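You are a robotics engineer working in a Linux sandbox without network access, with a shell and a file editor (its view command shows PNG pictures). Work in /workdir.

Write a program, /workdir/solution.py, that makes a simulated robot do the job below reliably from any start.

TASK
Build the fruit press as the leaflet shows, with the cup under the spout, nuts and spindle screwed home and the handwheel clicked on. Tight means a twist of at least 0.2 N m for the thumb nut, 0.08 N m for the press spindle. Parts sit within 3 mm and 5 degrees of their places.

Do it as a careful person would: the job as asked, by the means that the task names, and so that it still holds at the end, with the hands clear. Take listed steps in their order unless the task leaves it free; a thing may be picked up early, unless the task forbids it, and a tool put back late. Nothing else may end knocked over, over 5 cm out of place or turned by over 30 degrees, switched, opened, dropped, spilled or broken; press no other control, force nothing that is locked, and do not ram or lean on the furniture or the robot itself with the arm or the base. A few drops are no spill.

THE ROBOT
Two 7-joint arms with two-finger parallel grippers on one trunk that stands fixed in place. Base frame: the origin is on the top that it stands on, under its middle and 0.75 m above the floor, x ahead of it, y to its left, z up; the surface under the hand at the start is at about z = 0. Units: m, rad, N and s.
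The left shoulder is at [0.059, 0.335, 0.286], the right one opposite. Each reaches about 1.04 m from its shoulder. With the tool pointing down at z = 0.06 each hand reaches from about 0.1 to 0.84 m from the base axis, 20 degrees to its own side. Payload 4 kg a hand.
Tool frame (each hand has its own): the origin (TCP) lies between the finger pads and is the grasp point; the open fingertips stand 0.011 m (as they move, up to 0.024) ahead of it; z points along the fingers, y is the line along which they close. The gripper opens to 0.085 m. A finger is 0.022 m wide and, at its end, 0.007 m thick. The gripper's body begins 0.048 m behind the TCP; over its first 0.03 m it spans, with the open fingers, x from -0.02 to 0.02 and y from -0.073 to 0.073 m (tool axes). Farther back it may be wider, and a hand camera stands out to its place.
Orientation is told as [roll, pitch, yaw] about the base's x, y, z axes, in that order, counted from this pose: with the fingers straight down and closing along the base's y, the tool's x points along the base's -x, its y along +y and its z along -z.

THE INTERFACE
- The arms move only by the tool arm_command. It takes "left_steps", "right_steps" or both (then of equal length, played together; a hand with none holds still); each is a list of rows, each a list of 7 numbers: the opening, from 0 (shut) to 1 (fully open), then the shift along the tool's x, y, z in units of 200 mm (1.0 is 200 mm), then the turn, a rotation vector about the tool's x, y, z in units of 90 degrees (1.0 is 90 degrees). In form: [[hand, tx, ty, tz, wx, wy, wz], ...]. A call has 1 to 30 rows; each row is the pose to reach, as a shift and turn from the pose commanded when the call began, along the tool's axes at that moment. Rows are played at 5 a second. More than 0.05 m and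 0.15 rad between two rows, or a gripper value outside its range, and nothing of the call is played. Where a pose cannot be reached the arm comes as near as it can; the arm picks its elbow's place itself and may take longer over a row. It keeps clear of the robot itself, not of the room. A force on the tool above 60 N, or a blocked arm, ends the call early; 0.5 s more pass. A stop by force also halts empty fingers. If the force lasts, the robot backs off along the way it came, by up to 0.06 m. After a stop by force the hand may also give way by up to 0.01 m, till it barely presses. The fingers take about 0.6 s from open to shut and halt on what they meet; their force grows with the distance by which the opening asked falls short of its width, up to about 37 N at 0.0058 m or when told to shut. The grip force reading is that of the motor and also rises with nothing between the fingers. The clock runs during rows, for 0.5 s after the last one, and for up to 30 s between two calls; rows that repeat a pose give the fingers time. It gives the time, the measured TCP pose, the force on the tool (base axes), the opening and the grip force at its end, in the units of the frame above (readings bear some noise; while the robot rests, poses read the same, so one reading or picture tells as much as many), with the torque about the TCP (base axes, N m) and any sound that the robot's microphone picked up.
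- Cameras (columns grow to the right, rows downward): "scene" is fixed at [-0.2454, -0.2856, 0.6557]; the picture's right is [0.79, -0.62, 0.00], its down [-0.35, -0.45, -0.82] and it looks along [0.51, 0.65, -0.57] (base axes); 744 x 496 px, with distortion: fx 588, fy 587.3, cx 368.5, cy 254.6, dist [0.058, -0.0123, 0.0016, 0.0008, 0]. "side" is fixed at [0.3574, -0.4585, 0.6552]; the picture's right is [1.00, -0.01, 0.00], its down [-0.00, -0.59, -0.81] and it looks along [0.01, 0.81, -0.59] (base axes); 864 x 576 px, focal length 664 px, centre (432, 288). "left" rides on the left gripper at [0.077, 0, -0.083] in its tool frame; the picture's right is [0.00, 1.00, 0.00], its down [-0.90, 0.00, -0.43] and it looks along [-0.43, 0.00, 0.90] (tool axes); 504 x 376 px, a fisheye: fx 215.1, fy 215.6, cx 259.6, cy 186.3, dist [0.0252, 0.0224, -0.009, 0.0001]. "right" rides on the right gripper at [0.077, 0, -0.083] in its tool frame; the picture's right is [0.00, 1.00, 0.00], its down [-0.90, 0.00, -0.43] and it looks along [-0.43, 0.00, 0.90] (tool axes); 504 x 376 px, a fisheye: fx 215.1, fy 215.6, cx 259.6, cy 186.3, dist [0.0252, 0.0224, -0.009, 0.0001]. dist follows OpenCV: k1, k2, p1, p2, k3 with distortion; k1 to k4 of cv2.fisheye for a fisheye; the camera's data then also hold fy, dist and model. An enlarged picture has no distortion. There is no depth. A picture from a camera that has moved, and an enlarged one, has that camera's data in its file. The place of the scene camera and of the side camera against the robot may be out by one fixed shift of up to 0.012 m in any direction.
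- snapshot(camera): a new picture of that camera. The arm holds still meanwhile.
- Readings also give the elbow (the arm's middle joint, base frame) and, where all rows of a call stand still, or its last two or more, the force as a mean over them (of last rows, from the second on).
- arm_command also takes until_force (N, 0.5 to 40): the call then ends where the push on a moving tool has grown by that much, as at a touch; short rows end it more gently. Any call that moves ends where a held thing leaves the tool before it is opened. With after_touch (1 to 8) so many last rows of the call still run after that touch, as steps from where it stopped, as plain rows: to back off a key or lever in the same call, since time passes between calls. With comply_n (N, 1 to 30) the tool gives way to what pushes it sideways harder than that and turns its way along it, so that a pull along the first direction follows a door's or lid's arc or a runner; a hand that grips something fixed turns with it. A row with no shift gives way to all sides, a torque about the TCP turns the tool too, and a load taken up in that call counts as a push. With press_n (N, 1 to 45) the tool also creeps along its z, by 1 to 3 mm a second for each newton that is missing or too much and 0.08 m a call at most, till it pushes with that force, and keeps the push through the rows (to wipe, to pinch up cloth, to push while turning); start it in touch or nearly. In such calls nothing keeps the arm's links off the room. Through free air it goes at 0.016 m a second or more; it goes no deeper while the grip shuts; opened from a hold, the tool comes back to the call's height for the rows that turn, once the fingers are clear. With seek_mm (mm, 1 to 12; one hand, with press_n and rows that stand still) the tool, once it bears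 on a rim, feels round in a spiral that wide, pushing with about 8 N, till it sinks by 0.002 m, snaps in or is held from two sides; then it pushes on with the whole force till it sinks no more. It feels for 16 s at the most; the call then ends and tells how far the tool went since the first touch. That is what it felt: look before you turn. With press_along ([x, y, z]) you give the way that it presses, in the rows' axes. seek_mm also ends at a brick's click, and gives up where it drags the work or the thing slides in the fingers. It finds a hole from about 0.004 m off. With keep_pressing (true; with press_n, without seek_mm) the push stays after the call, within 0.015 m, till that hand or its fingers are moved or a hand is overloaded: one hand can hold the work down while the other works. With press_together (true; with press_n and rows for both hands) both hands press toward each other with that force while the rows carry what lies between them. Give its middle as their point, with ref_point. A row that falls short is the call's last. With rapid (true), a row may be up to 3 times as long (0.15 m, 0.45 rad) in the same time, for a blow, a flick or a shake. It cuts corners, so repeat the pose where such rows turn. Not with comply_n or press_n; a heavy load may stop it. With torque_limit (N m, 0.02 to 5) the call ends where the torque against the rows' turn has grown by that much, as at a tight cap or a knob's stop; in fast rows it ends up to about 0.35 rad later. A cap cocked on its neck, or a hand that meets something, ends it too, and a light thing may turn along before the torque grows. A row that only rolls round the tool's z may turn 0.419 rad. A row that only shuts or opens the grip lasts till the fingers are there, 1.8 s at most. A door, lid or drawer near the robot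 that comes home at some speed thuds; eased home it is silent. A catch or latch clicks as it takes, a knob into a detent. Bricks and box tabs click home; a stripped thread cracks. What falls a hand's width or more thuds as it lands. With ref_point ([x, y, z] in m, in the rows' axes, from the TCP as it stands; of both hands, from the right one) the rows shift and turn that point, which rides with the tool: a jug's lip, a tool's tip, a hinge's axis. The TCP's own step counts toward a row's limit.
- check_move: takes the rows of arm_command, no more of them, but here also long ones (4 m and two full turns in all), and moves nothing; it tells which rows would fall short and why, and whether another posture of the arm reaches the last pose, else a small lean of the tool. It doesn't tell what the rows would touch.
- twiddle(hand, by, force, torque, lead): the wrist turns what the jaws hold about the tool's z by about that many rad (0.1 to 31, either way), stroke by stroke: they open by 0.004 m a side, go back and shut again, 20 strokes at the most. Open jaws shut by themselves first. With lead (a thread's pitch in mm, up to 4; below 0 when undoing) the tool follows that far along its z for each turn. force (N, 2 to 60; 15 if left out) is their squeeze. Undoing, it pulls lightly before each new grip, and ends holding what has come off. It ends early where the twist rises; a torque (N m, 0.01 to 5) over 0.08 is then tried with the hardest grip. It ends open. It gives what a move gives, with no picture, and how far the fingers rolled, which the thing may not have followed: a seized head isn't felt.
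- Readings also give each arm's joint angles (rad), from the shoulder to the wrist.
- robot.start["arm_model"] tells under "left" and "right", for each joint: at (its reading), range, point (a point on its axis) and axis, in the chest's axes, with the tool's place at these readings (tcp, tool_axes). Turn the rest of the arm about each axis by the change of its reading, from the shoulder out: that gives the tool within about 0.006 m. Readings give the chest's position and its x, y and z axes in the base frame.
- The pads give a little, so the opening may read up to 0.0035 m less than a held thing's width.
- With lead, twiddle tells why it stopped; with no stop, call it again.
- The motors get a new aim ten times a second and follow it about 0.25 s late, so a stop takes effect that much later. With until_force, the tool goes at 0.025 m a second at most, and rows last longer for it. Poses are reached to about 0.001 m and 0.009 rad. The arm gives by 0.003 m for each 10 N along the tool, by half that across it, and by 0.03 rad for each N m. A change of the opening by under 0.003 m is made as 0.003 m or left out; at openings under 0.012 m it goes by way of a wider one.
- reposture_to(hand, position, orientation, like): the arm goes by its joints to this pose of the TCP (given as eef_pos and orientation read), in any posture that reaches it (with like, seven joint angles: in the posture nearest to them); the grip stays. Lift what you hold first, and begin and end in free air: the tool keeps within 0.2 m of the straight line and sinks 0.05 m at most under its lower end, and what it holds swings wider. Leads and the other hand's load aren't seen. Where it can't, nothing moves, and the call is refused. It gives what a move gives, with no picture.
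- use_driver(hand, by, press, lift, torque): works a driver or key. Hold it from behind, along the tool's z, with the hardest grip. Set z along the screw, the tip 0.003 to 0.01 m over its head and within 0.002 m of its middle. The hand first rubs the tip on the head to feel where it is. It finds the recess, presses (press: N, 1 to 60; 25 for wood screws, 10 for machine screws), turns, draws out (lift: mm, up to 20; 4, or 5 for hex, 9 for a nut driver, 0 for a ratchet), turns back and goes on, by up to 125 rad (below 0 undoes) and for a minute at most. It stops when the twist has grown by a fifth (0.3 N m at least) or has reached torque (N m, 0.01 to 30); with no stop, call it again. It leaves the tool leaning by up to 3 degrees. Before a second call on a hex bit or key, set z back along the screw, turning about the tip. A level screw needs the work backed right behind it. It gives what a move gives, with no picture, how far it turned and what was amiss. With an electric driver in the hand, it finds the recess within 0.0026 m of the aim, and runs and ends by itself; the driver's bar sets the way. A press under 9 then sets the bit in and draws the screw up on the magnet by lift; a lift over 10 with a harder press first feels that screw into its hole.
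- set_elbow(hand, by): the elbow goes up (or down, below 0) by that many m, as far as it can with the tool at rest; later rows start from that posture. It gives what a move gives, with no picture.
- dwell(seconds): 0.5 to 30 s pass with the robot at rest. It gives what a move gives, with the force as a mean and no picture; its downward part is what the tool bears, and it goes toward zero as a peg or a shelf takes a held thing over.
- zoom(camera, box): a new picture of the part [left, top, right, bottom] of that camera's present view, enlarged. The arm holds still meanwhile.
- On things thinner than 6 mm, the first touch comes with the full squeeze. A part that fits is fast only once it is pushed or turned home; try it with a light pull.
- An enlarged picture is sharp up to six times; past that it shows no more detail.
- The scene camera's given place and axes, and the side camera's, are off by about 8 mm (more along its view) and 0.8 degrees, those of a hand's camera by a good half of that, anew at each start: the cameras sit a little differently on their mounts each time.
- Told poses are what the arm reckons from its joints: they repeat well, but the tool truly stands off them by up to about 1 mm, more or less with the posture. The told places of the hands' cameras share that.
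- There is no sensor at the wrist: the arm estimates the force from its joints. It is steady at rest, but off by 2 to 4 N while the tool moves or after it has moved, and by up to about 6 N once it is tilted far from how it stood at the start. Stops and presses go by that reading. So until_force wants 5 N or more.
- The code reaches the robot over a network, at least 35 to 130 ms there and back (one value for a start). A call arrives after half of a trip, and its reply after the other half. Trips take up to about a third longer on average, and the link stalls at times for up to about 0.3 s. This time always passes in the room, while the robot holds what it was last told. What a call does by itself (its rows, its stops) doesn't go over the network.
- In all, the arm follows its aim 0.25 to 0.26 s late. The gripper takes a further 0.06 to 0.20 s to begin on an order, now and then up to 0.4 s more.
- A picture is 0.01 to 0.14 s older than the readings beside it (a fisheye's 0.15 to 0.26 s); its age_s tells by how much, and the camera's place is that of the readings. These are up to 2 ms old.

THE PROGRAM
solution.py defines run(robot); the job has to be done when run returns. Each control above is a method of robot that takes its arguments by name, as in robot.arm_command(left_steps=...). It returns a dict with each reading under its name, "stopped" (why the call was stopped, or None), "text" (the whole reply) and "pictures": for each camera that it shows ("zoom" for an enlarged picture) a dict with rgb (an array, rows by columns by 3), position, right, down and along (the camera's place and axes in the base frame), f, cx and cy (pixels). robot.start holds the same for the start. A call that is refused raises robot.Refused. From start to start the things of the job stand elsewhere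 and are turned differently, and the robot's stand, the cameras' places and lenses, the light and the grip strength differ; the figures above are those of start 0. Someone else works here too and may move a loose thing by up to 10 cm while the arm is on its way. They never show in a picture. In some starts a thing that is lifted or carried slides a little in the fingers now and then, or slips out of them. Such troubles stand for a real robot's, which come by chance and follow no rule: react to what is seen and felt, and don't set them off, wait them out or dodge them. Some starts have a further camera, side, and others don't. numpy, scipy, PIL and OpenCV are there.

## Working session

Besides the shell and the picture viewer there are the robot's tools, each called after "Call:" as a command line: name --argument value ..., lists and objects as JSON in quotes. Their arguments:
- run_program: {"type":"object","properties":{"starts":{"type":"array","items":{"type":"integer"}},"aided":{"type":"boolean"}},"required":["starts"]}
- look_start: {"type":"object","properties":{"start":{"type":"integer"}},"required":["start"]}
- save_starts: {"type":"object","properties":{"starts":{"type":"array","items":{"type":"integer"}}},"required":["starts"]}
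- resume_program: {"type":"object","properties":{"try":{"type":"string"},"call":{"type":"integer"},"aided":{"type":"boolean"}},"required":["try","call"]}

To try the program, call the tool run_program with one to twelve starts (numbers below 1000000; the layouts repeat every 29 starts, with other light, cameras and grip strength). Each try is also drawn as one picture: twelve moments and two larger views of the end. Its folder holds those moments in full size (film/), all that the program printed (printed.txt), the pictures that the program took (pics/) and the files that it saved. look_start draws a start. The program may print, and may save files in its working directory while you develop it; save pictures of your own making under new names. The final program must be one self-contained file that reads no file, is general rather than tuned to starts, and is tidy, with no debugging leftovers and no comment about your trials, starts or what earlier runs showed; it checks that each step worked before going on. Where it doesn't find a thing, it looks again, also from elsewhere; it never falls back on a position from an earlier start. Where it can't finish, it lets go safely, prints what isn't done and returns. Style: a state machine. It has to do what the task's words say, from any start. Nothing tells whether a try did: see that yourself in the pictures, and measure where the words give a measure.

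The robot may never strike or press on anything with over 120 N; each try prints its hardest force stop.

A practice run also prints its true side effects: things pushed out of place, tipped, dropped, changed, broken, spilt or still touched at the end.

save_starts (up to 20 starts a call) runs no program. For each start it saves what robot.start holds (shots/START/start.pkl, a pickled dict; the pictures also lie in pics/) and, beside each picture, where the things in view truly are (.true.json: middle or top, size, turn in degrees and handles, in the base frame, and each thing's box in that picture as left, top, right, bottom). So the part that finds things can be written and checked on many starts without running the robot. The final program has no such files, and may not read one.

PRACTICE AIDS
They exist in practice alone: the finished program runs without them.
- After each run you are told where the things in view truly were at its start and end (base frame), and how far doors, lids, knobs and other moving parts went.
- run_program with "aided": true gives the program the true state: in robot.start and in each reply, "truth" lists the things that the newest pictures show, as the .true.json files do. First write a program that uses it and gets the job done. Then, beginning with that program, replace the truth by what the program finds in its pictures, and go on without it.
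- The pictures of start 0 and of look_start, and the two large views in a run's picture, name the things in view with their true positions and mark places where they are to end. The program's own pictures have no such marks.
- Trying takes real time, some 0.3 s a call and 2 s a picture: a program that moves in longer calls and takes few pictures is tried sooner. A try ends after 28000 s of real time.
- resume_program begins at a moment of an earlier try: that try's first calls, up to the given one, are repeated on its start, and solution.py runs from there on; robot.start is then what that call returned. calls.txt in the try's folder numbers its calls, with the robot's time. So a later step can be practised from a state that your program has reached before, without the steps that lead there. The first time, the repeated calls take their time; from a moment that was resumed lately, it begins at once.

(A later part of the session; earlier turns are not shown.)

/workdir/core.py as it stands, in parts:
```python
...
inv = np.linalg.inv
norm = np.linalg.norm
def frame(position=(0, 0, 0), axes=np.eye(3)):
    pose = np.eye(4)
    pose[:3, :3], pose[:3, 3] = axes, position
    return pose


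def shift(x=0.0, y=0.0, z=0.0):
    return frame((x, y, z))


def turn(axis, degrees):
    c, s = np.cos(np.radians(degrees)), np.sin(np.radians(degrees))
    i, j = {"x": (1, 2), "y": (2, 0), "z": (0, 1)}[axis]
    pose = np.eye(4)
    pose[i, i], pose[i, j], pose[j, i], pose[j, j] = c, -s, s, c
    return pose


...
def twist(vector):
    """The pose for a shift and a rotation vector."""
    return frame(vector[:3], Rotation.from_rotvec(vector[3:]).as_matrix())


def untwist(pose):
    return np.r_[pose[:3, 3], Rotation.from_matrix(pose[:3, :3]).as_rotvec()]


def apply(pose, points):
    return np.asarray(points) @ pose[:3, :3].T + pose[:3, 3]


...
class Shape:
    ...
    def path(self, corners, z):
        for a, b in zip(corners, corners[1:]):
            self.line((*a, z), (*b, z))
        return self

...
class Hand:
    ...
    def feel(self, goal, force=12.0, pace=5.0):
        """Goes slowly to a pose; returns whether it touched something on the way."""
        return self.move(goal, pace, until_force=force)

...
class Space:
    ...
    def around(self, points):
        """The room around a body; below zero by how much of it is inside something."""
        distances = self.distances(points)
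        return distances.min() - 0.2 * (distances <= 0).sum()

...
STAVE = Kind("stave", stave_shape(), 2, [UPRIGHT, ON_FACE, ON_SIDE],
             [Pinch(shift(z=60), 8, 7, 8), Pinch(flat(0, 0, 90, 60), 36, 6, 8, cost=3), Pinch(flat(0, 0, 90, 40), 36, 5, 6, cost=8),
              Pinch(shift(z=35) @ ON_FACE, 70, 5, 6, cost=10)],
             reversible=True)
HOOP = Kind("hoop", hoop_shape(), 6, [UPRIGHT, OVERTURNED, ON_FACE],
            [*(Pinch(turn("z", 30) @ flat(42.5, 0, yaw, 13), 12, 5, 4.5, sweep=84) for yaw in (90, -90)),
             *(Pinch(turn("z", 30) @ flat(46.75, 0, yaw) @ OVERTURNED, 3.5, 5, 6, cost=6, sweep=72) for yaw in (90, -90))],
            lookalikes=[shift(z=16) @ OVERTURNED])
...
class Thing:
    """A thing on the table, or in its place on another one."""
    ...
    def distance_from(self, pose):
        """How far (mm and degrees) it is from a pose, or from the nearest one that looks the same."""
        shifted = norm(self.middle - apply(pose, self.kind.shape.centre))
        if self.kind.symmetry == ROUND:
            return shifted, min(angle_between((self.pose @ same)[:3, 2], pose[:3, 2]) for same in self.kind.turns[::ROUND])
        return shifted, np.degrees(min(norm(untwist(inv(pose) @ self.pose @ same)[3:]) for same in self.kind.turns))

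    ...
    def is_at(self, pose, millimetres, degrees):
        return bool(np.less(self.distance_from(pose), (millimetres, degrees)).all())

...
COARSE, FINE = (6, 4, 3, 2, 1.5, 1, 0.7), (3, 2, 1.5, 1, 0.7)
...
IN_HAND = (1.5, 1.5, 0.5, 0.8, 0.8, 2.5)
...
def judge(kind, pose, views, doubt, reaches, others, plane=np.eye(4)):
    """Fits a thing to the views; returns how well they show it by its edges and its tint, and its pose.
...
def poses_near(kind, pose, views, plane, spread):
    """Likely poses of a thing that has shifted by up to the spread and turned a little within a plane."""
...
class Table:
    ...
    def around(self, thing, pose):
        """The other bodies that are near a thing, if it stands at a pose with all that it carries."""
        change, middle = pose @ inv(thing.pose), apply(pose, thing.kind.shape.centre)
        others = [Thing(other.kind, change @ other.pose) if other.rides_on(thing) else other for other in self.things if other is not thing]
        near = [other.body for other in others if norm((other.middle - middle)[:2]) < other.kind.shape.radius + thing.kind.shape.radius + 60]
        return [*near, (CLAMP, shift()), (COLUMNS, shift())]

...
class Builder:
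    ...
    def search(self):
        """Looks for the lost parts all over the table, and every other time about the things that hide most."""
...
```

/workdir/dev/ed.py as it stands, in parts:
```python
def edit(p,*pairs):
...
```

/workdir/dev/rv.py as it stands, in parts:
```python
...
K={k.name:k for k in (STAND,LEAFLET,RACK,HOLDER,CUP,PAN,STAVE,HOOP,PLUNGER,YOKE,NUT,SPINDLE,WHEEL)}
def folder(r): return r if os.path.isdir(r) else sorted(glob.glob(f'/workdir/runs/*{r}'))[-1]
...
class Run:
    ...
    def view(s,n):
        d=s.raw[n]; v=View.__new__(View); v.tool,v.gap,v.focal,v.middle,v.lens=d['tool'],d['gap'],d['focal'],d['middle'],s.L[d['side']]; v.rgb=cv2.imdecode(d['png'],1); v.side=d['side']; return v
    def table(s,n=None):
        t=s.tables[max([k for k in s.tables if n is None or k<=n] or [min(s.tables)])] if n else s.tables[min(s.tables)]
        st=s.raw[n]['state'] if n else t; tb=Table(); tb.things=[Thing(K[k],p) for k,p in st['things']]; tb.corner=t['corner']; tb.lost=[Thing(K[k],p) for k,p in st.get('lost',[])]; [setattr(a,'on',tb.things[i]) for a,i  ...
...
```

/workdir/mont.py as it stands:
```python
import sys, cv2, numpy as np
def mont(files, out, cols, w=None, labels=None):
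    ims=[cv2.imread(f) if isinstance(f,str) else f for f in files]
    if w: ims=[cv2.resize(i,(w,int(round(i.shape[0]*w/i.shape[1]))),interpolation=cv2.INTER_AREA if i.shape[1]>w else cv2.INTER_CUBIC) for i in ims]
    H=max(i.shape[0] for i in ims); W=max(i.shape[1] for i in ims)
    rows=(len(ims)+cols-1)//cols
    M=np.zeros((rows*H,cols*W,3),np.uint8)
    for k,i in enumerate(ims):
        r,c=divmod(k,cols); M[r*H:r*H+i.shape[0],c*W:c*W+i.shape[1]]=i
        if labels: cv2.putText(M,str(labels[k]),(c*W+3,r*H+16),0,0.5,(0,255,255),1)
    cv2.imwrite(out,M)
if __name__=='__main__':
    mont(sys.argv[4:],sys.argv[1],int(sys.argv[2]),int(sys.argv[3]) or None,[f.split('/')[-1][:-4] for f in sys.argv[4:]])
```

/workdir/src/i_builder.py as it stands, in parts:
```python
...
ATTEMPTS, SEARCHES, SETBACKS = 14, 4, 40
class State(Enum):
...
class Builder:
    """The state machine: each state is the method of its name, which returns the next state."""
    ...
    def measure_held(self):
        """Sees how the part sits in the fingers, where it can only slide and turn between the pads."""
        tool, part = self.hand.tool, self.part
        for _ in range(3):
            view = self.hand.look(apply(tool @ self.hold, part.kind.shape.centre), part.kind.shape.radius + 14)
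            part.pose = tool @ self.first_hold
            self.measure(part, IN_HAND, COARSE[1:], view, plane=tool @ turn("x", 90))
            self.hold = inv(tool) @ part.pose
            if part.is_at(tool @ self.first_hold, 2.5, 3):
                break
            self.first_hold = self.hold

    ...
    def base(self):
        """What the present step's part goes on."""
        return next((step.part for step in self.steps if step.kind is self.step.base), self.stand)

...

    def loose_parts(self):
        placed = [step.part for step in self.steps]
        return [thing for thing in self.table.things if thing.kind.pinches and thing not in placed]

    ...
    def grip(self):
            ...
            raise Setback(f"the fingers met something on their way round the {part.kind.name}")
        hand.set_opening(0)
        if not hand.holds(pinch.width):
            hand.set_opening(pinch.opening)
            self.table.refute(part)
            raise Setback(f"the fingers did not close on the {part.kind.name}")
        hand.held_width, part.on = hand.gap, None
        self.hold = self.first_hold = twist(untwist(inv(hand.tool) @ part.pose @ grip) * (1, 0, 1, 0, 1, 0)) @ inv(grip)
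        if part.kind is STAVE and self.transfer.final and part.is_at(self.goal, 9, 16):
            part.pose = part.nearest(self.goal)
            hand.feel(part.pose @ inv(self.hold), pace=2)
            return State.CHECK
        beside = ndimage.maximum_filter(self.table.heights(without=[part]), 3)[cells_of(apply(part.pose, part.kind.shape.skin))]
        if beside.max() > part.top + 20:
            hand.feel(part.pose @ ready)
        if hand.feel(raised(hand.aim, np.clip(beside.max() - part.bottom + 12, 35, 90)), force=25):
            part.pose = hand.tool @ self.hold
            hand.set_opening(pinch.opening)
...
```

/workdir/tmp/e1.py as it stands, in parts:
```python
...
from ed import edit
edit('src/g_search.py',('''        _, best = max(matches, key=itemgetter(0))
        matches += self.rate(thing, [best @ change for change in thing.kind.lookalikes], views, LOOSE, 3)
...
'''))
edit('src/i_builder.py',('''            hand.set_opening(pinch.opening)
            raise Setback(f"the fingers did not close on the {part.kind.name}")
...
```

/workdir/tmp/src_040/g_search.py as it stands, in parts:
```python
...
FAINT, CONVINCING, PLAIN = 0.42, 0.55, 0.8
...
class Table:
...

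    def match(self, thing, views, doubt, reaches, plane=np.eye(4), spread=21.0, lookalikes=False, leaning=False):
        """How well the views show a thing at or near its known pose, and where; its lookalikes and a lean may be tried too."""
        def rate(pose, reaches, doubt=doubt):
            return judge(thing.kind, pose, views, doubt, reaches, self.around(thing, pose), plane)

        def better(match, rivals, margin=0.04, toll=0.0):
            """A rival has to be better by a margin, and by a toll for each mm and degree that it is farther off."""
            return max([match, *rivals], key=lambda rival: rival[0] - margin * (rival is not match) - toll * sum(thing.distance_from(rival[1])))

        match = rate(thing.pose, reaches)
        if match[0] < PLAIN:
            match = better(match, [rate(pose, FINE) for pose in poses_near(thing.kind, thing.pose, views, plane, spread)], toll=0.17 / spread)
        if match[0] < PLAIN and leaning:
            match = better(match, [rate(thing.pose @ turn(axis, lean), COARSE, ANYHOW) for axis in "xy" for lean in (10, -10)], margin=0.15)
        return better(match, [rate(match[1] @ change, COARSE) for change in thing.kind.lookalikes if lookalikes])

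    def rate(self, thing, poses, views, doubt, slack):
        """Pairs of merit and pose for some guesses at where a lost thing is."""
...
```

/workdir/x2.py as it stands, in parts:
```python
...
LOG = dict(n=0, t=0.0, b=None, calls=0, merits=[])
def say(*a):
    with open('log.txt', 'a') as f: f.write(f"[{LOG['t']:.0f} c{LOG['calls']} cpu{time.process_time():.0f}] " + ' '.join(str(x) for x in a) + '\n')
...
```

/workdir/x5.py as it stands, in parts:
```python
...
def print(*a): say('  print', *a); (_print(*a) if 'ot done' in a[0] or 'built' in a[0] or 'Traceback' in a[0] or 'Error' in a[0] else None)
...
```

```bash
cd /workdir; export OMP_NUM_THREADS=1 OPENCV_FOR_THREADS_NUM=1; cat > dev/slides.py <<'E'
import sys,re; sys.path.insert(0,'/workdir/dev')
from rv import *
def vec(s): return np.array(s.split(),float)
def pose_of(v): return frame(v[:3],Rotation.from_euler('xyz',v[3:],degrees=True).as_matrix())
for a in sys.argv[1:]:
  for f in sorted(glob.glob(f'/workdir/runs/{a}*')):
    R=None; first=True; w=''; last=None
    for l in open(f+'/log.txt'):
        if ' plan ' in l: w=l.split(' w ')[1].split()[0]; first=True
        m=re.search(r'v(\d+) held (\w+) \w+ ([\d.-]+) .*d \[(.*?)\] -> \[(.*?)\]',l)
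        if not m: continue
        n=int(m[1]); kind=K[m[2]]; res=pose_of(vec(m[5])); d=vec(m[4]); prior=res@inv(twist(np.r_[d[:3],np.radians(d[3:])]))
        dist=Thing(kind,prior).distance_from(res)
        if dist[0]>2 or dist[1]>2:
            R=R or Run(f); tool=R.raw[n]['tool']; ch=inv(tool)@res@inv(prior)@tool; e=untwist(ch)
            print(os.path.basename(f)[:3]+'_'+f.split('start')[1],n,kind.name,'w'+w,m[3],'first' if first else '','tcp x %.1f z %.1f rot %.1f'%(e[0],e[2],np.degrees(e[4])))
        first=False
E
python3 dev/slides.py 030 032 036 | awk '{printf "%s%s", $0, (NR%2?"   |   ":"\n")}'; echo; python3 dev/slides.py 034 035 037 038 039 040 | grep -v first | awk '{printf "%s%s", $0, (NR%2?"   |   ":"\n")}' | head -50
```

```text
030_11 66 pan w3.5 0.98 first tcp x -0.2 z 1.6 rot 0.3   |   030_13 60 pan w3.5 0.98  tcp x -0.0 z 1.3 rot 0.2
030_13 62 pan w3.5 0.98  tcp x 0.0 z 1.5 rot 0.1   |   030_14 62 pan w3.5 0.96  tcp x -0.6 z 1.2 rot 0.1
030_14 68 stave w36 0.94  tcp x -0.2 z 9.6 rot 0.4   |   030_14 120 hoop w12 0.81  tcp x 1.0 z 1.9 rot -2.8
030_14 122 hoop w12 0.96  tcp x -0.9 z 7.3 rot 1.8   |   030_14 127 plunger w18 0.98 first tcp x 1.0 z 14.0 rot -0.0
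030_14 141 yoke w30 0.95  tcp x 0.7 z 2.1 rot -2.4   |   030_14 143 yoke w30 0.94  tcp x 0.7 z 2.1 rot -2.5
030_15 64 pan w3.5 0.96 first tcp x 0.1 z 1.7 rot -0.1   |   030_16 58 pan w3.5 0.97 first tcp x 0.2 z 1.4 rot -0.1
030_16 64 pan w3.5 0.93 first tcp x -0.1 z 1.3 rot 0.0   |   030_16 66 pan w3.5 0.93  tcp x -0.4 z 1.2 rot 0.1
030_16 68 pan w3.5 0.93  tcp x -0.0 z 1.3 rot 0.1   |   030_16 74 stave w36 0.92  tcp x 0.1 z 6.4 rot 0.3
030_17 58 pan w3.5 0.99 first tcp x 0.0 z 1.1 rot 0.1   |   030_17 60 pan w3.5 0.99  tcp x 0.0 z 1.1 rot 0.1
030_18 70 pan w3.5 0.97  tcp x -0.2 z 1.0 rot -0.0   |   030_5 60 pan w3.5 0.98  tcp x 0.5 z 1.1 rot 0.2
030_5 175 nut w27.6 0.96  tcp x 1.3 z 3.5 rot 0.6   |   032_0 71 pan w3.5 1.00  tcp x -0.2 z 1.2 rot -0.1
032_0 73 pan w3.5 1.00  tcp x -0.2 z 1.1 rot -0.1   |   032_0 79 stave w36 1.00  tcp x -0.2 z 6.2 rot -0.3
032_0 153 plunger w18 0.96  tcp x 0.0 z 6.7 rot -0.4   |   032_19 64 pan w3.5 0.99 first tcp x 0.1 z 1.3 rot -0.1
032_19 66 pan w3.5 0.99  tcp x 0.3 z 1.2 rot -0.1   |   032_32 119 hoop w12 0.82  tcp x 0.7 z 2.3 rot -0.6
032_32 121 hoop w12 0.94  tcp x -0.9 z 6.4 rot 2.3   |   032_33 81 stave w36 0.86  tcp x -1.4 z 2.8 rot 0.2
032_35 58 pan w3.5 0.95 first tcp x -0.2 z 1.4 rot 0.1   |   032_36 64 pan w3.5 0.98 first tcp x -0.1 z 1.3 rot -0.1
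032_36 66 pan w3.5 0.99  tcp x -0.3 z 1.2 rot 0.1   |   032_36 83 stave w36 1.00  tcp x -1.8 z 8.8 rot 1.1
032_38 60 pan w3.5 0.98  tcp x -0.4 z 1.2 rot 0.1   |   032_38 62 pan w3.5 0.96  tcp x -0.3 z 1.1 rot -0.0
036_29 71 pan w3.5 0.99  tcp x -0.2 z 1.1 rot 0.1   |   036_29 73 pan w3.5 0.99  tcp x -0.2 z 1.1 rot 0.1
036_40 68 pan w3.5 0.99  tcp x -0.6 z 1.4 rot 0.0   |   036_40 70 pan w3.5 0.99  tcp x -0.5 z 1.3 rot -0.0
036_46 58 pan w3.5 0.98 first tcp x -0.5 z 1.9 rot 0.3   |   036_46 147 yoke w30 0.93  tcp x -0.1 z 4.1 rot -0.9
036_47 74 pan w3.5 0.96  tcp x -0.4 z 0.9 rot 0.1   |   036_62 64 pan w3.5 0.98 first tcp x -0.7 z 1.4 rot 0.4
036_62 66 pan w3.5 0.98  tcp x -0.8 z 1.2 rot 0.8   |   036_66 64 pan w3.5 0.98 first tcp x -1.1 z 1.5 rot 0.1
036_66 66 pan w3.5 0.97  tcp x -1.1 z 1.4 rot -0.0   |   036_66 68 pan w3.5 0.97  tcp x -1.2 z 1.4 rot -0.0
036_68 60 pan w3.5 0.99  tcp x -0.3 z 1.3 rot -0.2   |   036_68 62 pan w3.5 0.99  tcp x -0.3 z 1.3 rot 0.0
036_68 119 hoop w12 0.97  tcp x -1.7 z 6.5 rot 1.0   |   036_72 58 pan w3.5 0.96 first tcp x -0.7 z 1.7 rot 0.0
036_72 60 pan w3.5 0.96  tcp x -0.7 z 1.8 rot 0.0   |   036_77 64 pan w3.5 1.00 first tcp x -0.5 z 1.3 rot 0.0
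036_77 66 pan w3.5 0.99  tcp x -0.5 z 1.4 rot 0.1   |   
034_37 63 cup w42 1.00  tcp x 0.1 z 0.2 rot -2.3   |   034_37 65 cup w42 0.99  tcp x 0.1 z 0.2 rot -2.3
034_39 60 pan w3.5 0.98  tcp x -0.8 z 1.3 rot 0.5   |   034_39 62 pan w3.5 0.98  tcp x -0.8 z 1.2 rot 0.5
034_45 204 yoke w30 0.99  tcp x -0.1 z 0.2 rot -2.0   |   034_48 220 stave w70 1.00  tcp x -5.0 z 7.3 rot 0.3
035_31 67 pan w3.5 0.92  tcp x 1.8 z 2.2 rot -4.8   |   035_37 92 pan w23.6 0.64  tcp x -0.0 z -0.2 rot 4.1
037_0 77 pan w3.5 0.99  tcp x -0.9 z 1.3 rot 2.0   |   037_0 158 yoke w30 0.98  tcp x -0.9 z 0.8 rot 2.7
037_11 101 pan w3.5 0.98  tcp x -0.5 z 1.5 rot 0.0   |   037_13 60 pan w3.5 0.97  tcp x -0.2 z 1.5 rot 0.1
037_13 62 pan w3.5 0.98  tcp x -0.0 z 1.4 rot 0.0   |   037_17 60 pan w3.5 0.99  tcp x -0.4 z 1.2 rot 0.1
037_18 85 pan w3.5 0.98  tcp x -0.1 z 1.2 rot -0.0   |   037_18 87 pan w3.5 0.97  tcp x -0.2 z 1.3 rot -0.0
037_2 60 pan w3.5 0.97  tcp x -0.6 z 1.6 rot 0.2   |   037_3 60 pan w3.5 0.91  tcp x 2.0 z 1.9 rot -3.6
037_3 133 stave w70 1.00  tcp x -1.2 z -0.0 rot 4.3   |   037_3 156 hoop w12 0.99  tcp x 0.3 z 2.4 rot 0.5
037_5 52 cup w42 1.00  tcp x -1.2 z 4.8 rot -0.4   |   037_5 61 pan w3.5 0.97  tcp x -0.2 z 1.0 rot 0.0
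037_5 63 pan w3.5 0.98  tcp x -0.1 z 0.8 rot -0.0   |   037_5 130 stave w70 0.89  tcp x 0.1 z -0.2 rot -2.0
037_9 91 pan w3.5 0.98  tcp x -0.2 z 0.7 rot 0.0   |   037_9 93 pan w3.5 0.98  tcp x -0.1 z 0.7 rot 0.0
038_101 144 hoop w12 0.81  tcp x 2.7 z -5.2 rot -0.9   |   038_103 60 pan w3.5 0.97  tcp x -0.3 z 1.4 rot 0.1
038_93 83 pan w3.5 0.95  tcp x -0.4 z 1.3 rot 0.1   |   038_93 85 pan w3.5 0.96  tcp x -0.4 z 1.3 rot 0.1
038_94 60 pan w3.5 0.98  tcp x -0.3 z 1.3 rot 0.1   |   038_94 62 pan w3.5 0.99  tcp x -0.3 z 1.2 rot 0.1
038_95 73 pan w3.5 0.97  tcp x -0.2 z 1.7 rot 0.0   |   038_95 90 stave w36 0.81  tcp x -2.8 z 0.0 rot 3.9
038_95 91 stave w36 0.93  tcp x 1.0 z 8.4 rot -3.6   |   038_99 184 hoop w12 0.83  tcp x -1.8 z 2.1 rot 0.6
039_32 73 stave w36 0.98  tcp x -1.3 z 2.6 rot -0.0   |   039_38 60 pan w3.5 0.97  tcp x -0.3 z 1.2 rot 0.0
039_38 62 pan w3.5 0.97  tcp x -0.3 z 1.1 rot -0.0   |   039_62 60 pan w3.5 0.97  tcp x -0.2 z 1.2 rot 0.1
039_95 73 hoop w 0.94  tcp x 3.1 z 1.9 rot -0.0   |   040_101 70 pan w3.5 0.95  tcp x -0.3 z 1.4 rot 0.0
040_101 72 pan w3.5 0.94  tcp x -0.6 z 1.3 rot 0.1   |   040_38 70 pan w3.5 0.98  tcp x 0.1 z 1.2 rot -0.0
040_38 72 pan w3.5 0.98  tcp x -0.0 z 1.0 rot -0.0   |   040_62 56 hoop w 0.88  tcp x 1.0 z 3.0 rot 1.4
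040_62 73 pan w3.5 0.90  tcp x -1.2 z 10.5 rot 0.1   |   040_99 91 stave w36 0.86  tcp x -3.2 z -0.3 rot 4.1
040_99 167 stave w36 0.88  tcp x -0.6 z 0.1 rot 2.2   |   040_99 169 stave w36 1.00  tcp x -0.7 z 0.1 rot 2.1
040_99 180 stave w36 0.94  tcp x 0.6 z 0.2 rot -2.9   |   040_99 193 pan w3.5 0.94  tcp x 1.2 z 1.2 rot -3.1
```

```bash
cd /workdir; export OMP_NUM_THREADS=1 OPENCV_FOR_THREADS_NUM=1; cat > dev/held.py <<'E'
import sys,re,time; sys.path.insert(0,'/workdir/dev')
from rv import *
from multiprocessing import Pool
def vec(s): return np.array(s.split(),float)
def pose_of(v): return frame(v[:3],Rotation.from_euler('xyz',v[3:],degrees=True).as_matrix())
def job(r):
    R=None; out=[]; cnt=0
    for l in open(folder(r)+'/log.txt'):
        m=re.search(r'v(\d+) held (\w+) \w+ ([\d.-]+) .*d \[(.*?)\] -> \[(.*?)\]',l)
        if not m: continue
        n=int(m[1]); kind=K[m[2]]; res=pose_of(vec(m[5])); d=vec(m[4]); prior=res@inv(twist(np.r_[d[:3],np.radians(d[3:])]))
        th=Thing(kind,prior)
        if th.is_at(res,1.5,1.5) or float(m[3])>0.955 or (kind is HOOP and r<'040'): continue
        R=R or Run(r); tb=R.table(n); v=R.view(n); tool=v.tool
        others=[o for o in tb.around(th,prior) if not (o[0] is kind.shape and norm(apply(o[1],kind.shape.centre)-th.middle)<45)]
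        plane=tool@turn('x',90); cnt+=1
        def tf(x):
            e=untwist(inv(tool)@x[1]@inv(prior)@tool); return '%.2f (%.1f %.1f %.1f)'%(x[0],e[0],e[2],np.degrees(e[4]))
        a=judge(kind,prior,[v],IN_HAND,COARSE[1:],others,plane)
        sc=lambda x,first=False:x[0]-0.04*(not first)-0.17/21*sum(th.distance_from(x[1]))
        b=max([judge(kind,p,[v],IN_HAND,FINE,others,plane) for p in poses_near(kind,prior,[v],plane,21.0)] or [a],key=sc)
        c=max([judge(kind,shift(*tool[:3,2]*s)@prior,[v],IN_HAND,FINE,others,plane) for s in (3,6,9,12,15)],key=sc)
        if max(sc(b),sc(c))>sc(a,True): out.append(f"{r[:3]}_{r[9:]} v{n} {kind.name} log {m[3]} a {tf(a)} b {tf(b)}{'*'*int(sc(b)>sc(a,True))} c {tf(c)}{'*'*int(sc(c)>sc(a,True))}")
    return out,cnt
if __name__=='__main__':
    rs=[os.path.basename(f) for a in sys.argv[1:] for f in sorted(glob.glob(f'/workdir/runs/{a}*'))]; N=0
    with Pool(2) as p:
        for o,c in p.imap(job,rs):
            N+=c
            for s in o: print(s,flush=True)
    print(N,'views')
E
timeout 570 python3 dev/held.py 040 039 038 037 036 032 030 | head -50
```

```text
040_62 v73 pan log 0.90 a 0.54 (0.6 1.2 -1.6) b 0.90 (-1.3 10.5 0.1)* c 0.93 (-1.1 10.0 0.1)*
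040_99 v91 stave log 0.86 a 0.86 (-3.3 -0.3 4.1) b 1.00 (-0.0 5.0 -0.1)* c 0.99 (-0.7 5.8 0.1)*
040_99 v153 stave log 0.90 a 0.61 (0.7 0.7 -0.1) b 0.90 (-4.7 9.3 0.5)* c 0.91 (-1.4 5.5 -0.3)*
040_99 v176 stave log 0.88 a 0.49 (-0.4 -0.2 0.4) b 0.88 (0.5 -0.4 -7.3)* c 0.50 (-2.4 1.8 2.0)
038_88 v130 stave log 0.94 a 0.93 (2.0 0.6 -1.6) b 1.00 (0.4 4.5 -1.2)* c 0.94 (1.1 3.2 -1.6)
038_94 v265 spindle log 0.92 a 0.53 (1.1 0.8 -0.6) b 0.92 (-5.4 1.5 14.7)* c 0.49 (-0.1 2.8 -0.1)
038_95 v90 stave log 0.81 a 0.81 (-2.8 -0.1 3.9) b 0.97 (-1.2 7.3 -0.0)* c 0.93 (-1.2 6.2 1.6)*
038_95 v91 stave log 0.93 a 0.76 (-0.3 0.2 0.4) b 0.92 (0.1 8.9 -2.0)* c 0.93 (0.0 8.5 -1.5)*
037_5 v130 stave log 0.89 a 0.89 (0.1 -0.2 -2.0) b 1.00 (-2.4 2.7 -3.5)* c 0.96 (-1.3 1.6 -2.2)*
037_5 v134 stave log 0.91 a 0.89 (1.0 1.7 1.8) b 1.00 (-4.9 7.5 1.9)* c 1.00 (-2.0 4.7 1.8)*
032_32 v92 stave log 0.87 a 0.87 (1.8 0.5 -1.8) b 1.00 (-2.0 7.5 0.6)* c 1.00 (-0.9 5.9 0.5)*
032_32 v94 stave log 0.87 a 0.87 (1.5 0.4 -1.5) b 0.98 (0.7 4.6 1.0)* c 0.98 (-1.0 6.1 1.4)*
030_14 v68 stave log 0.94 a 0.71 (-0.1 0.3 0.2) b 0.94 (-0.2 9.6 0.4)* c 0.94 (-0.2 9.6 0.4)*
030_14 v143 yoke log 0.94 a 0.94 (0.8 2.2 -2.5) b 0.99 (-0.6 4.2 0.0)* c 0.99 (-0.4 3.9 -0.1)*
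030_16 v74 stave log 0.92 a 0.73 (-2.2 -0.2 3.2) b 0.92 (0.1 6.4 0.3)* c 0.95 (-1.6 8.5 1.0)*
030_16 v117 stave log 0.93 a 0.93 (2.1 0.6 -1.7) b 1.00 (-2.0 8.6 0.5) c 1.00 (-0.5 5.9 0.1)*
48 views
```

```bash
cd /workdir; python3 - <<'E'
import sys; sys.path.insert(0,'dev')
from ed import edit
edit('src/g_search.py',('''spread=21.0, lookalikes=False, leaning=False):
        """How well the views show a thing at or near its known pose, and where; its lookalikes and a lean may be tried too."""''',
'''spread=21.0, lookalikes=False, leaning=False, slides=()):
        """How well the views show a thing at or near its known pose, and where; its lookalikes, a lean and some slides may be tried too."""'''),
('''        if match[0] < PLAIN:
            match = better(match, [rate(pose, FINE) for pose in poses_near(thing.kind, thing.pose, views, plane, spread)], toll=0.17 / spread)
''','''        if match[0] < PLAIN or (slides and not thing.is_at(match[1], 1.5, 1.5)):
            guesses = [shift(*slide) @ thing.pose for slide in slides] + poses_near(thing.kind, thing.pose, views, plane, spread)
            match = better(match, [rate(pose, FINE) for pose in guesses], toll=0.17 / spread)
'''))
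edit('src/i_builder.py',('''view, plane=tool @ turn("x", 90))''','''view, plane=tool @ turn("x", 90), slides=[way * tool[:3, 2] for way in range(3, 16, 3)])'''),
('''        if part.kind is STAVE and self.transfer.final and part.is_at(self.goal, 9, 16):
''','''        if self.leans_in_slot():
'''),
('''    def loose_parts(self):''','''    def leans_in_slot(self):
        """Whether the part is a stave with its foot in its slot, so that it is worth trying to set it upright there."""
        part, step = self.part, self.step
        low = part.bottom < (self.base.pose @ step.place)[2, 3] + 4.5
        return part.kind is STAVE and self.transfer.final and low and part.is_at(self.goal, 9, 16) and step.attempts < ATTEMPTS / 2

    def loose_parts(self):'''))
E
cat > x6.py <<'E'

# ---- development: staves are tilted in their slots before they are let go; the run ends after the hoop
RNG = np.random.default_rng()
_print = print
def print(*a): say('  print', *a); (_print(*a) if 'ot done' in a[0] or 'built' in a[0] or 'Traceback' in a[0] or 'Error' in a[0] else None)
_check = Builder.check
def check(s):
    if s.part.kind is STAVE and s.transfer.final and s.step.attempts < 3 and s.step.name not in LOG and RNG.random() < 0.6:
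        LOG[s.step.name] = 1; place = s.base.pose @ s.step.place; a = RNG.choice([-8.5, 8.5])
        s.hand.feel(place @ turn("x", a) @ inv(place) @ s.hand.aim, force=8, pace=2); say('  INJECT tilt', a)
    return _check(s)
Builder.check = check
_choose = Builder.choose
def choose(s):
    if s.steps[8].done or s.setbacks > 7 or LOG['t'] > 2900 or time.process_time() > 1100: say('  ABORT'); _print('ABORT'); return State.FINISH
    return _choose(s)
Builder.choose = choose
E
export OMP_NUM_THREADS=1 OPENCV_FOR_THREADS_NUM=1; python3 build.py x2.py x6.py; timeout 500 python3 dev/e2e.py runs/040_start99 2>&1 | tail -4 | cut -c1-200
```

```text
2119 lines
runs/040_start99 lost [] cup r 0 w42 0/0; pan l 2 w3.5 12/12; stave r 3 w36 0/0; stave l 4 w36 0/0; stave l 0 w8 0/0; stave l 1 w8 0/0; stave l 1 w8 0/0; stave l 0 w8 0/0; hoop r 8 w12 0/0; plunger r 
```

Call:
run_program --starts '[99,95,32,14,16,36,62,68]' --aided true

```text
start 99: the program ran to its end; ended at 1047 s after 620 calls; force stops 0; side effects: none; picture: runs/041_start99/film.png
truly, at the start (base frame, m): press stand middle [0.34, 0.014, 0.101], turned -4.0 degrees; juice cup middle [0.143, 0.099, 0.02], turned 91.0 degrees; juice pan middle [0.407, 0.209, 0.012], turned -85.0 degrees; oak stave middle [0.215, -0.16, 0.047], turned -94.0 degrees; oak stave middle [0.21, -0.232, 0.047], turned -94.0 degrees; oak stave middle [0.255, -0.163, 0.047], turned -94.0 degrees; oak stave middle [0.25, -0.235, 0.047], turned -94.0 degrees; oak stave middle [0.295, -0.165, 0.047], turned -94.0 degrees; oak stave middle [0.29, -0.237, 0.047], turned -94.0 degrees; basket hoop middle [0.2, 0.252, 0.008], turned -177.0 degrees; press plunger middle [0.424, -0.172, 0.039], turned -170.0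 degrees; press yoke middle [0.12, -0.065, 0.01], turned -102.0 degrees; thumb nut middle [0.282, 0.376, 0.008], turned -44.0 degrees; thumb nut middle [0.352, -0.323, 0.008], turned -173.0 degrees; press spindle middle [0.237, -0.311, 0.014], turned -175.0 degrees; handwheel middle [0.567, -0.36, 0.009], turned -120.0 degrees
truly, at the end (base frame, m): press stand middle [0.34, 0.014, 0.101], turned -4.0 degrees; juice cup middle [0.335, -0.052, 0.033], turned 94.0 degrees; juice pan middle [0.341, 0.032, 0.072], turned -4.0 degrees; oak stave middle [0.363, 0.078, 0.099], turned -33.0 degrees; oak stave middle [0.32, 0.012, 0.099], turned -34.0 degrees; oak stave middle [0.301, 0.047, 0.099], turned -93.0 degrees; oak stave middle [0.359, 0.01, 0.099], turned -154.0 degrees; oak stave middle [0.381, 0.042, 0.099], turned -94.0 degrees; oak stave middle [0.323, 0.08, 0.099], turned 26.0 degrees; basket hoop middle [0.341, 0.044, 0.129], turned 57.0 degrees; press plunger middle [0.424, -0.172, 0.039], turned -170.0 degrees; press yoke middle [0.12, -0.065, 0.01], turned -102.0 degrees; thumb nut middle [0.282, 0.376, 0.008], turned -44.0 degrees; thumb nut middle [0.352, -0.323, 0.008], turned -173.0 degrees; press spindle middle [0.237, -0.311, 0.014], turned -175.0 degrees; handwheel middle [0.567, -0.36, 0.009], turned -120.0 degrees
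ABORT
Not done: plunger, yoke, thumb nut 1, thumb nut 2, spindle, handwheel

start 95: the program ran to its end; ended at 906 s after 529 calls; force stops 0; side effects: none; picture: runs/041_start95/film.png
truly, at the start (base frame, m): press stand middle [0.394, 0.22, 0.101], turned -93.0 degrees; juice cup middle [0.107, 0.473, 0.02], turned -171.0 degrees; juice pan middle [0.4, 0.428, 0.012], turned 9.0 degrees; oak stave middle [0.255, 0.004, 0.047], turned -97.0 degrees; oak stave middle [0.247, -0.068, 0.047], turned -97.0 degrees; oak stave middle [0.295, -0.001, 0.047], turned -97.0 degrees; oak stave middle [0.286, -0.072, 0.047], turned -97.0 degrees; oak stave middle [0.335, -0.005, 0.047], turned -97.0 degrees; oak stave middle [0.326, -0.077, 0.047], turned -97.0 degrees; basket hoop middle [0.408, 0.603, 0.008], turned 80.0 degrees; press plunger middle [0.426, 0.025, 0.039], turned -81.0 degrees; press yoke middle [0.111, 0.173, 0.01], turned -97.0 degrees; thumb nut middle [0.227, 0.156, 0.008], turned 4.0 degrees; thumb nut middle [0.247, 0.425, 0.008], turned -171.0 degrees; press spindle middle [0.482, -0.157, 0.014], turned 172.0 degrees; handwheel middle [0.562, -0.083, 0.009], turned -70.0 degrees
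truly, at the end (base frame, m): press stand middle [0.394, 0.22, 0.101], turned -93.0 degrees; juice cup middle [0.328, 0.224, 0.033], turned 119.0 degrees; juice pan middle [0.413, 0.22, 0.072], turned -92.0 degrees; oak stave middle [0.459, 0.198, 0.099], turned -122.0 degrees; oak stave middle [0.392, 0.241, 0.099], turned -123.0 degrees; oak stave middle [0.427, 0.259, 0.099], turned 178.0 degrees; oak stave middle [0.39, 0.2, 0.099], turned -62.0 degrees; oak stave middle [0.424, 0.179, 0.099], turned -2.0 degrees; oak stave middle [0.46, 0.238, 0.099], turned -62.0 degrees; basket hoop middle [0.425, 0.219, 0.129], turned -32.0 degrees; press plunger middle [0.426, 0.025, 0.039], turned -81.0 degrees; press yoke middle [0.111, 0.173, 0.01], turned -97.0 degrees; thumb nut middle [0.227, 0.156, 0.008], turned 4.0 degrees; thumb nut middle [0.247, 0.425, 0.008], turned -171.0 degrees; press spindle middle [0.482, -0.157, 0.014], turned 172.0 degrees; handwheel middle [0.562, -0.083, 0.009], turned -70.0 degrees
ABORT
Not done: plunger, yoke, thumb nut 1, thumb nut 2, spindle, handwheel

start 32: the program ran to its end; ended at 1141 s after 640 calls; force stops 0; side effects: none; picture: runs/041_start32/film.png
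truly, at the start (base frame, m): press stand middle [0.326, -0.008, 0.101], turned -90.0 degrees; juice cup middle [0.248, 0.326, 0.02], turned -77.0 degrees; juice pan middle [0.365, 0.179, 0.012], turned -95.0 degrees; oak stave middle [0.198, -0.253, 0.047], turned -80.0 degrees; oak stave middle [0.21, -0.324, 0.047], turned -80.0 degrees; oak stave middle [0.237, -0.246, 0.047], turned -80.0 degrees; oak stave middle [0.25, -0.317, 0.047], turned -80.0 degrees; oak stave middle [0.276, -0.239, 0.047], turned -80.0 degrees; oak stave middle [0.289, -0.31, 0.047], turned -80.0 degrees; basket hoop middle [0.038, 0.121, 0.008], turned -95.0 degrees; press plunger middle [0.083, -0.183, 0.039], turned 32.0 degrees; press yoke middle [0.185, -0.048, 0.01], turned -89.0 degrees; thumb nut middle [0.112, -0.002, 0.008], turned 72.0 degrees; thumb nut middle [0.1, -0.066, 0.008], turned 36.0 degrees; press spindle middle [0.379, -0.359, 0.014], turned -6.0 degrees; handwheel middle [0.451, -0.254, 0.009], turned -5.0 degrees
truly, at the end (base frame, m): press stand middle [0.326, -0.008, 0.101], turned -90.0 degrees; juice cup middle [0.261, -0.007, 0.033], turned -129.0 degrees; juice pan middle [0.343, -0.01, 0.072], turned -89.0 degrees; oak stave middle [0.39, -0.029, 0.099], turned -119.0 degrees; oak stave middle [0.322, 0.01, 0.099], turned -119.0 degrees; oak stave middle [0.356, 0.03, 0.099], turned -179.0 degrees; oak stave middle [0.321, -0.031, 0.099], turned -59.0 degrees; oak stave middle [0.357, -0.05, 0.099], turned -179.0 degrees; oak stave middle [0.39, 0.011, 0.099], turned -59.0 degrees; basket hoop middle [0.356, -0.009, 0.129], turned -149.0 degrees; press plunger middle [0.083, -0.183, 0.039], turned 32.0 degrees; press yoke middle [0.185, -0.048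, 0.01], turned -89.0 degrees; thumb nut middle [0.112, -0.002, 0.008], turned 72.0 degrees; thumb nut middle [0.1, -0.066, 0.008], turned 36.0 degrees; press spindle middle [0.379, -0.359, 0.014], turned -6.0 degrees; handwheel middle [0.451, -0.254, 0.009], turned -5.0 degrees
ABORT
Not done: plunger, yoke, thumb nut 1, thumb nut 2, spindle, handwheel

start 14: the program ran to its end; ended at 1193 s after 665 calls; force stops 0; side effects: none; picture: runs/041_start14/film.png
truly, at the start (base frame, m): press stand middle [0.374, 0.069, 0.101], turned -80.0 degrees; juice cup middle [0.34, 0.445, 0.02], turned -148.0 degrees; juice pan middle [0.412, 0.285, 0.012], turned -94.0 degrees; oak stave middle [0.269, -0.166, 0.047], turned -81.0 degrees; oak stave middle [0.28, -0.237, 0.047], turned -81.0 degrees; oak stave middle [0.309, -0.16, 0.047], turned -81.0 degrees; oak stave middle [0.32, -0.231, 0.047], turned -81.0 degrees; oak stave middle [0.348, -0.154, 0.047], turned -81.0 degrees; oak stave middle [0.359, -0.225, 0.047], turned -81.0 degrees; basket hoop middle [0.235, 0.345, 0.008], turned 173.0 degrees; press plunger middle [0.5, -0.31, 0.039], turned -70.0 degrees; press yoke middle [0.151, 0.111, 0.01], turned 116.0 degrees; thumb nut middle [0.28, 0.234, 0.008], turned 36.0 degrees; thumb nut middle [0.2, -0.268, 0.008], turned 152.0 degrees; press spindle middle [0.137, -0.042, 0.014], turned -127.0 degrees; handwheel middle [0.443, -0.112, 0.009], turned -168.0 degrees
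truly, at the end (base frame, m): press stand middle [0.374, 0.069, 0.101], turned -80.0 degrees; juice cup middle [0.31, 0.058, 0.033], turned -154.0 degrees; juice pan middle [0.391, 0.073, 0.072], turned -80.0 degrees; oak stave middle [0.441, 0.062, 0.099], turned -110.0 degrees; oak stave middle [0.366, 0.089, 0.099], turned -110.0 degrees; oak stave middle [0.397, 0.115, 0.099], turned 10.0 degrees; oak stave middle [0.373, 0.05, 0.099], turned -50.0 degrees; oak stave middle [0.411, 0.036, 0.099], turned 10.0 degrees; oak stave middle [0.434, 0.1, 0.099], turned -50.0 degrees; basket hoop middle [0.404, 0.075, 0.129], turned -80.0 degrees; press plunger middle [0.5, -0.31, 0.039], turned -70.0 degrees; press yoke middle [0.151, 0.111, 0.01], turned 116.0 degrees; thumb nut middle [0.28, 0.234, 0.008], turned 36.0 degrees; thumb nut middle [0.2, -0.268, 0.008], turned 152.0 degrees; press spindle middle [0.137, -0.042, 0.014], turned -127.0 degrees; handwheel middle [0.441, -0.11, 0.009], turned -168.0 degrees
ABORT
Not done: plunger, yoke, thumb nut 1, thumb nut 2, spindle, handwheel

start 16: the program ran to its end; ended at 897 s after 520 calls; force stops 0; side effects: none; picture: runs/041_start16/film.png
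truly, at the start (base frame, m): press stand middle [0.396, 0.024, 0.101], turned -89.0 degrees; juice cup middle [0.111, 0.145, 0.02], turned 97.0 degrees; juice pan middle [0.378, 0.23, 0.012], turned -90.0 degrees; oak stave middle [0.254, -0.142, 0.047], turned -95.0 degrees; oak stave middle [0.248, -0.214, 0.047], turned -95.0 degrees; oak stave middle [0.294, -0.145, 0.047], turned -95.0 degrees; oak stave middle [0.288, -0.217, 0.047], turned -95.0 degrees; oak stave middle [0.334, -0.149, 0.047], turned -95.0 degrees; oak stave middle [0.327, -0.221, 0.047], turned -95.0 degrees; basket hoop middle [0.217, 0.304, 0.008], turned 29.0 degrees; press plunger middle [0.48, -0.401, 0.039], turned 94.0 degrees; press yoke middle [0.235, 0.039, 0.01], turned -79.0 degrees; thumb nut middle [0.467, -0.119, 0.008], turned 14.0 degrees; thumb nut middle [0.174, -0.253, 0.008], turned 151.0 degrees; press spindle middle [0.406, -0.115, 0.014], turned -12.0 degrees; handwheel middle [0.501, -0.284, 0.009], turned 23.0 degrees
truly, at the end (base frame, m): press stand middle [0.396, 0.024, 0.101], turned -89.0 degrees; juice cup middle [0.33, 0.023, 0.033], turned 30.0 degrees; juice pan middle [0.413, 0.024, 0.072], turned -87.0 degrees; oak stave middle [0.461, 0.007, 0.099], turned -117.0 degrees; oak stave middle [0.39, 0.043, 0.099], turned -117.0 degrees; oak stave middle [0.423, 0.065, 0.099], turned 3.0 degrees; oak stave middle [0.393, 0.003, 0.099], turned -58.0 degrees; oak stave middle [0.428, -0.015, 0.099], turned 3.0 degrees; oak stave middle [0.459, 0.047, 0.099], turned -57.0 degrees; basket hoop middle [0.426, 0.026, 0.129], turned -87.0 degrees; press plunger middle [0.48, -0.401, 0.039], turned 94.0 degrees; press yoke middle [0.235, 0.039, 0.01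], turned -79.0 degrees; thumb nut middle [0.467, -0.119, 0.008], turned 14.0 degrees; thumb nut middle [0.174, -0.253, 0.008], turned 151.0 degrees; press spindle middle [0.406, -0.115, 0.014], turned -12.0 degrees; handwheel middle [0.501, -0.284, 0.009], turned 23.0 degrees
ABORT
Not done: plunger, yoke, thumb nut 1, thumb nut 2, spindle, handwheel

start 36: the program ran to its end; ended at 924 s after 551 calls; force stops 0; side effects: none; picture: runs/041_start36/film.png
truly, at the start (base frame, m): press stand middle [0.403, 0.033, 0.101], turned -83.0 degrees; juice cup middle [0.281, 0.362, 0.02], turned 170.0 degrees; juice pan middle [0.428, 0.291, 0.012], turned 150.0 degrees; oak stave middle [0.203, -0.181, 0.047], turned -82.0 degrees; oak stave middle [0.213, -0.252, 0.047], turned -82.0 degrees; oak stave middle [0.243, -0.175, 0.047], turned -82.0 degrees; oak stave middle [0.252, -0.247, 0.047], turned -82.0 degrees; oak stave middle [0.282, -0.17, 0.047], turned -82.0 degrees; oak stave middle [0.292, -0.241, 0.047], turned -82.0 degrees; basket hoop middle [0.152, 0.206, 0.008], turned -4.0 degrees; press plunger middle [0.442, -0.146, 0.039], turned -1.0 degrees; press yoke middle [0.168, 0.033, 0.01], turned 167.0 degrees; thumb nut middle [0.259, 0.105, 0.008], turned -110.0 degrees; thumb nut middle [0.125, -0.056, 0.008], turned 140.0 degrees; press spindle middle [0.374, -0.191, 0.014], turned -92.0 degrees; handwheel middle [0.511, -0.323, 0.009], turned -123.0 degrees
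truly, at the end (base frame, m): press stand middle [0.403, 0.033, 0.101], turned -83.0 degrees; juice cup middle [0.338, 0.027, 0.033], turned 103.0 degrees; juice pan middle [0.421, 0.035, 0.072], turned -83.0 degrees; oak stave middle [0.465, 0.06, 0.099], turned -53.0 degrees; oak stave middle [0.397, 0.053, 0.099], turned -113.0 degrees; oak stave middle [0.429, 0.076, 0.099], turned -173.0 degrees; oak stave middle [0.401, 0.013, 0.099], turned -54.0 degrees; oak stave middle [0.438, -0.003, 0.099], turned 7.0 degrees; oak stave middle [0.47, 0.021, 0.099], turned -113.0 degrees; basket hoop middle [0.433, 0.036, 0.129], turned -143.0 degrees; press plunger middle [0.442, -0.146, 0.039], turned -1.0 degrees; press yoke middle [0.168, 0.033, 0.01], turned 167.0 degrees; thumb nut middle [0.259, 0.105, 0.008], turned -110.0 degrees; thumb nut middle [0.125, -0.056, 0.008], turned 140.0 degrees; press spindle middle [0.374, -0.191, 0.014], turned -92.0 degrees; handwheel middle [0.511, -0.323, 0.009], turned -123.0 degrees
ABORT
Not done: plunger, yoke, thumb nut 1, thumb nut 2, spindle, handwheel

start 62: the program ran to its end; ended at 786 s after 484 calls; force stops 0; side effects: none; picture: runs/041_start62/film.png
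truly, at the start (base frame, m): press stand middle [0.391, 0.013, 0.101], turned -83.0 degrees; juice cup middle [0.327, 0.268, 0.02], turned 90.0 degrees; juice pan middle [0.483, 0.351, 0.012], turned -37.0 degrees; oak stave middle [0.286, -0.213, 0.047], turned -93.0 degrees; oak stave middle [0.282, -0.285, 0.047], turned -93.0 degrees; oak stave middle [0.326, -0.215, 0.047], turned -93.0 degrees; oak stave middle [0.322, -0.287, 0.047], turned -93.0 degrees; oak stave middle [0.366, -0.217, 0.047], turned -93.0 degrees; oak stave middle [0.362, -0.289, 0.047], turned -93.0 degrees; basket hoop middle [0.196, 0.203, 0.008], turned -15.0 degrees; press plunger middle [0.112, 0.027, 0.039], turned 61.0 degrees; press yoke middle [0.232, 0.013, 0.01], turned -92.0 degrees; thumb nut middle [0.143, -0.062, 0.008], turned 151.0 degrees; thumb nut middle [0.168, -0.293, 0.008], turned 32.0 degrees; press spindle middle [0.459, -0.194, 0.014], turned -84.0 degrees; handwheel middle [0.558, -0.271, 0.009], turned -46.0 degrees
truly, at the end (base frame, m): press stand middle [0.391, 0.013, 0.101], turned -83.0 degrees; juice cup middle [0.326, 0.006, 0.033], turned 51.0 degrees; juice pan middle [0.409, 0.016, 0.072], turned -84.0 degrees; oak stave middle [0.459, 0.002, 0.099], turned -115.0 degrees; oak stave middle [0.386, 0.034, 0.099], turned -114.0 degrees; oak stave middle [0.417, 0.057, 0.099], turned 7.0 degrees; oak stave middle [0.39, -0.006, 0.099], turned -54.0 degrees; oak stave middle [0.426, -0.022, 0.099], turned 7.0 degrees; oak stave middle [0.454, 0.041, 0.099], turned -54.0 degrees; basket hoop middle [0.422, 0.018, 0.129], turned -24.0 degrees; press plunger middle [0.112, 0.027, 0.039], turned 61.0 degrees; press yoke middle [0.232, 0.013,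 0.01], turned -92.0 degrees; thumb nut middle [0.143, -0.062, 0.008], turned 151.0 degrees; thumb nut middle [0.168, -0.293, 0.008], turned 32.0 degrees; press spindle middle [0.459, -0.194, 0.014], turned -84.0 degrees; handwheel middle [0.558, -0.271, 0.009], turned -46.0 degrees
ABORT
Not done: plunger, yoke, thumb nut 1, thumb nut 2, spindle, handwheel

start 68: the program ran to its end; ended at 861 s after 507 calls; force stops 0; side effects: none; picture: runs/041_start68/film.png
truly, at the start (base frame, m): press stand middle [0.39, 0.005, 0.101], turned -90.0 degrees; juice cup middle [0.25, 0.365, 0.02], turned 80.0 degrees; juice pan middle [0.552, 0.282, 0.012], turned -92.0 degrees; oak stave middle [0.222, -0.203, 0.047], turned -70.0 degrees; oak stave middle [0.247, -0.271, 0.047], turned -70.0 degrees; oak stave middle [0.26, -0.19, 0.047], turned -70.0 degrees; oak stave middle [0.284, -0.258, 0.047], turned -70.0 degrees; oak stave middle [0.297, -0.176, 0.047], turned -70.0 degrees; oak stave middle [0.322, -0.244, 0.047], turned -70.0 degrees; basket hoop middle [0.287, 0.186, 0.008], turned 180.0 degrees; press plunger middle [0.429, -0.166, 0.039], turned -81.0 degrees; press yoke middle [0.157, -0.011, 0.01], turned -98.0 degrees; thumb nut middle [0.42, 0.432, 0.008], turned 114.0 degrees; thumb nut middle [0.426, 0.166, 0.008], turned -10.0 degrees; press spindle middle [0.231, -0.075, 0.014], turned 129.0 degrees; handwheel middle [0.633, -0.327, 0.009], turned 128.0 degrees
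truly, at the end (base frame, m): press stand middle [0.39, 0.005, 0.101], turned -90.0 degrees; juice cup middle [0.325, 0.006, 0.033], turned 17.0 degrees; juice pan middle [0.408, 0.005, 0.072], turned -90.0 degrees; oak stave middle [0.454, 0.025, 0.099], turned -60.0 degrees; oak stave middle [0.386, 0.025, 0.099], turned -120.0 degrees; oak stave middle [0.42, 0.045, 0.099], turned -179.0 degrees; oak stave middle [0.386, -0.015, 0.099], turned -59.0 degrees; oak stave middle [0.42, -0.036, 0.099], turned 1.0 degrees; oak stave middle [0.455, -0.015, 0.099], turned -119.0 degrees; basket hoop middle [0.42, 0.005, 0.129], turned 151.0 degrees; press plunger middle [0.429, -0.166, 0.039], turned -81.0 degrees; press yoke middle [0.157, -0.011, 0.01], turned -98.0 degrees; thumb nut middle [0.42, 0.432, 0.008], turned 114.0 degrees; thumb nut middle [0.426, 0.166, 0.008], turned -10.0 degrees; press spindle middle [0.231, -0.075, 0.014], turned 129.0 degrees; handwheel middle [0.633, -0.327, 0.009], turned 128.0 degrees
ABORT
Not done: plunger, yoke, thumb nut 1, thumb nut 2, spindle, handwheel
```

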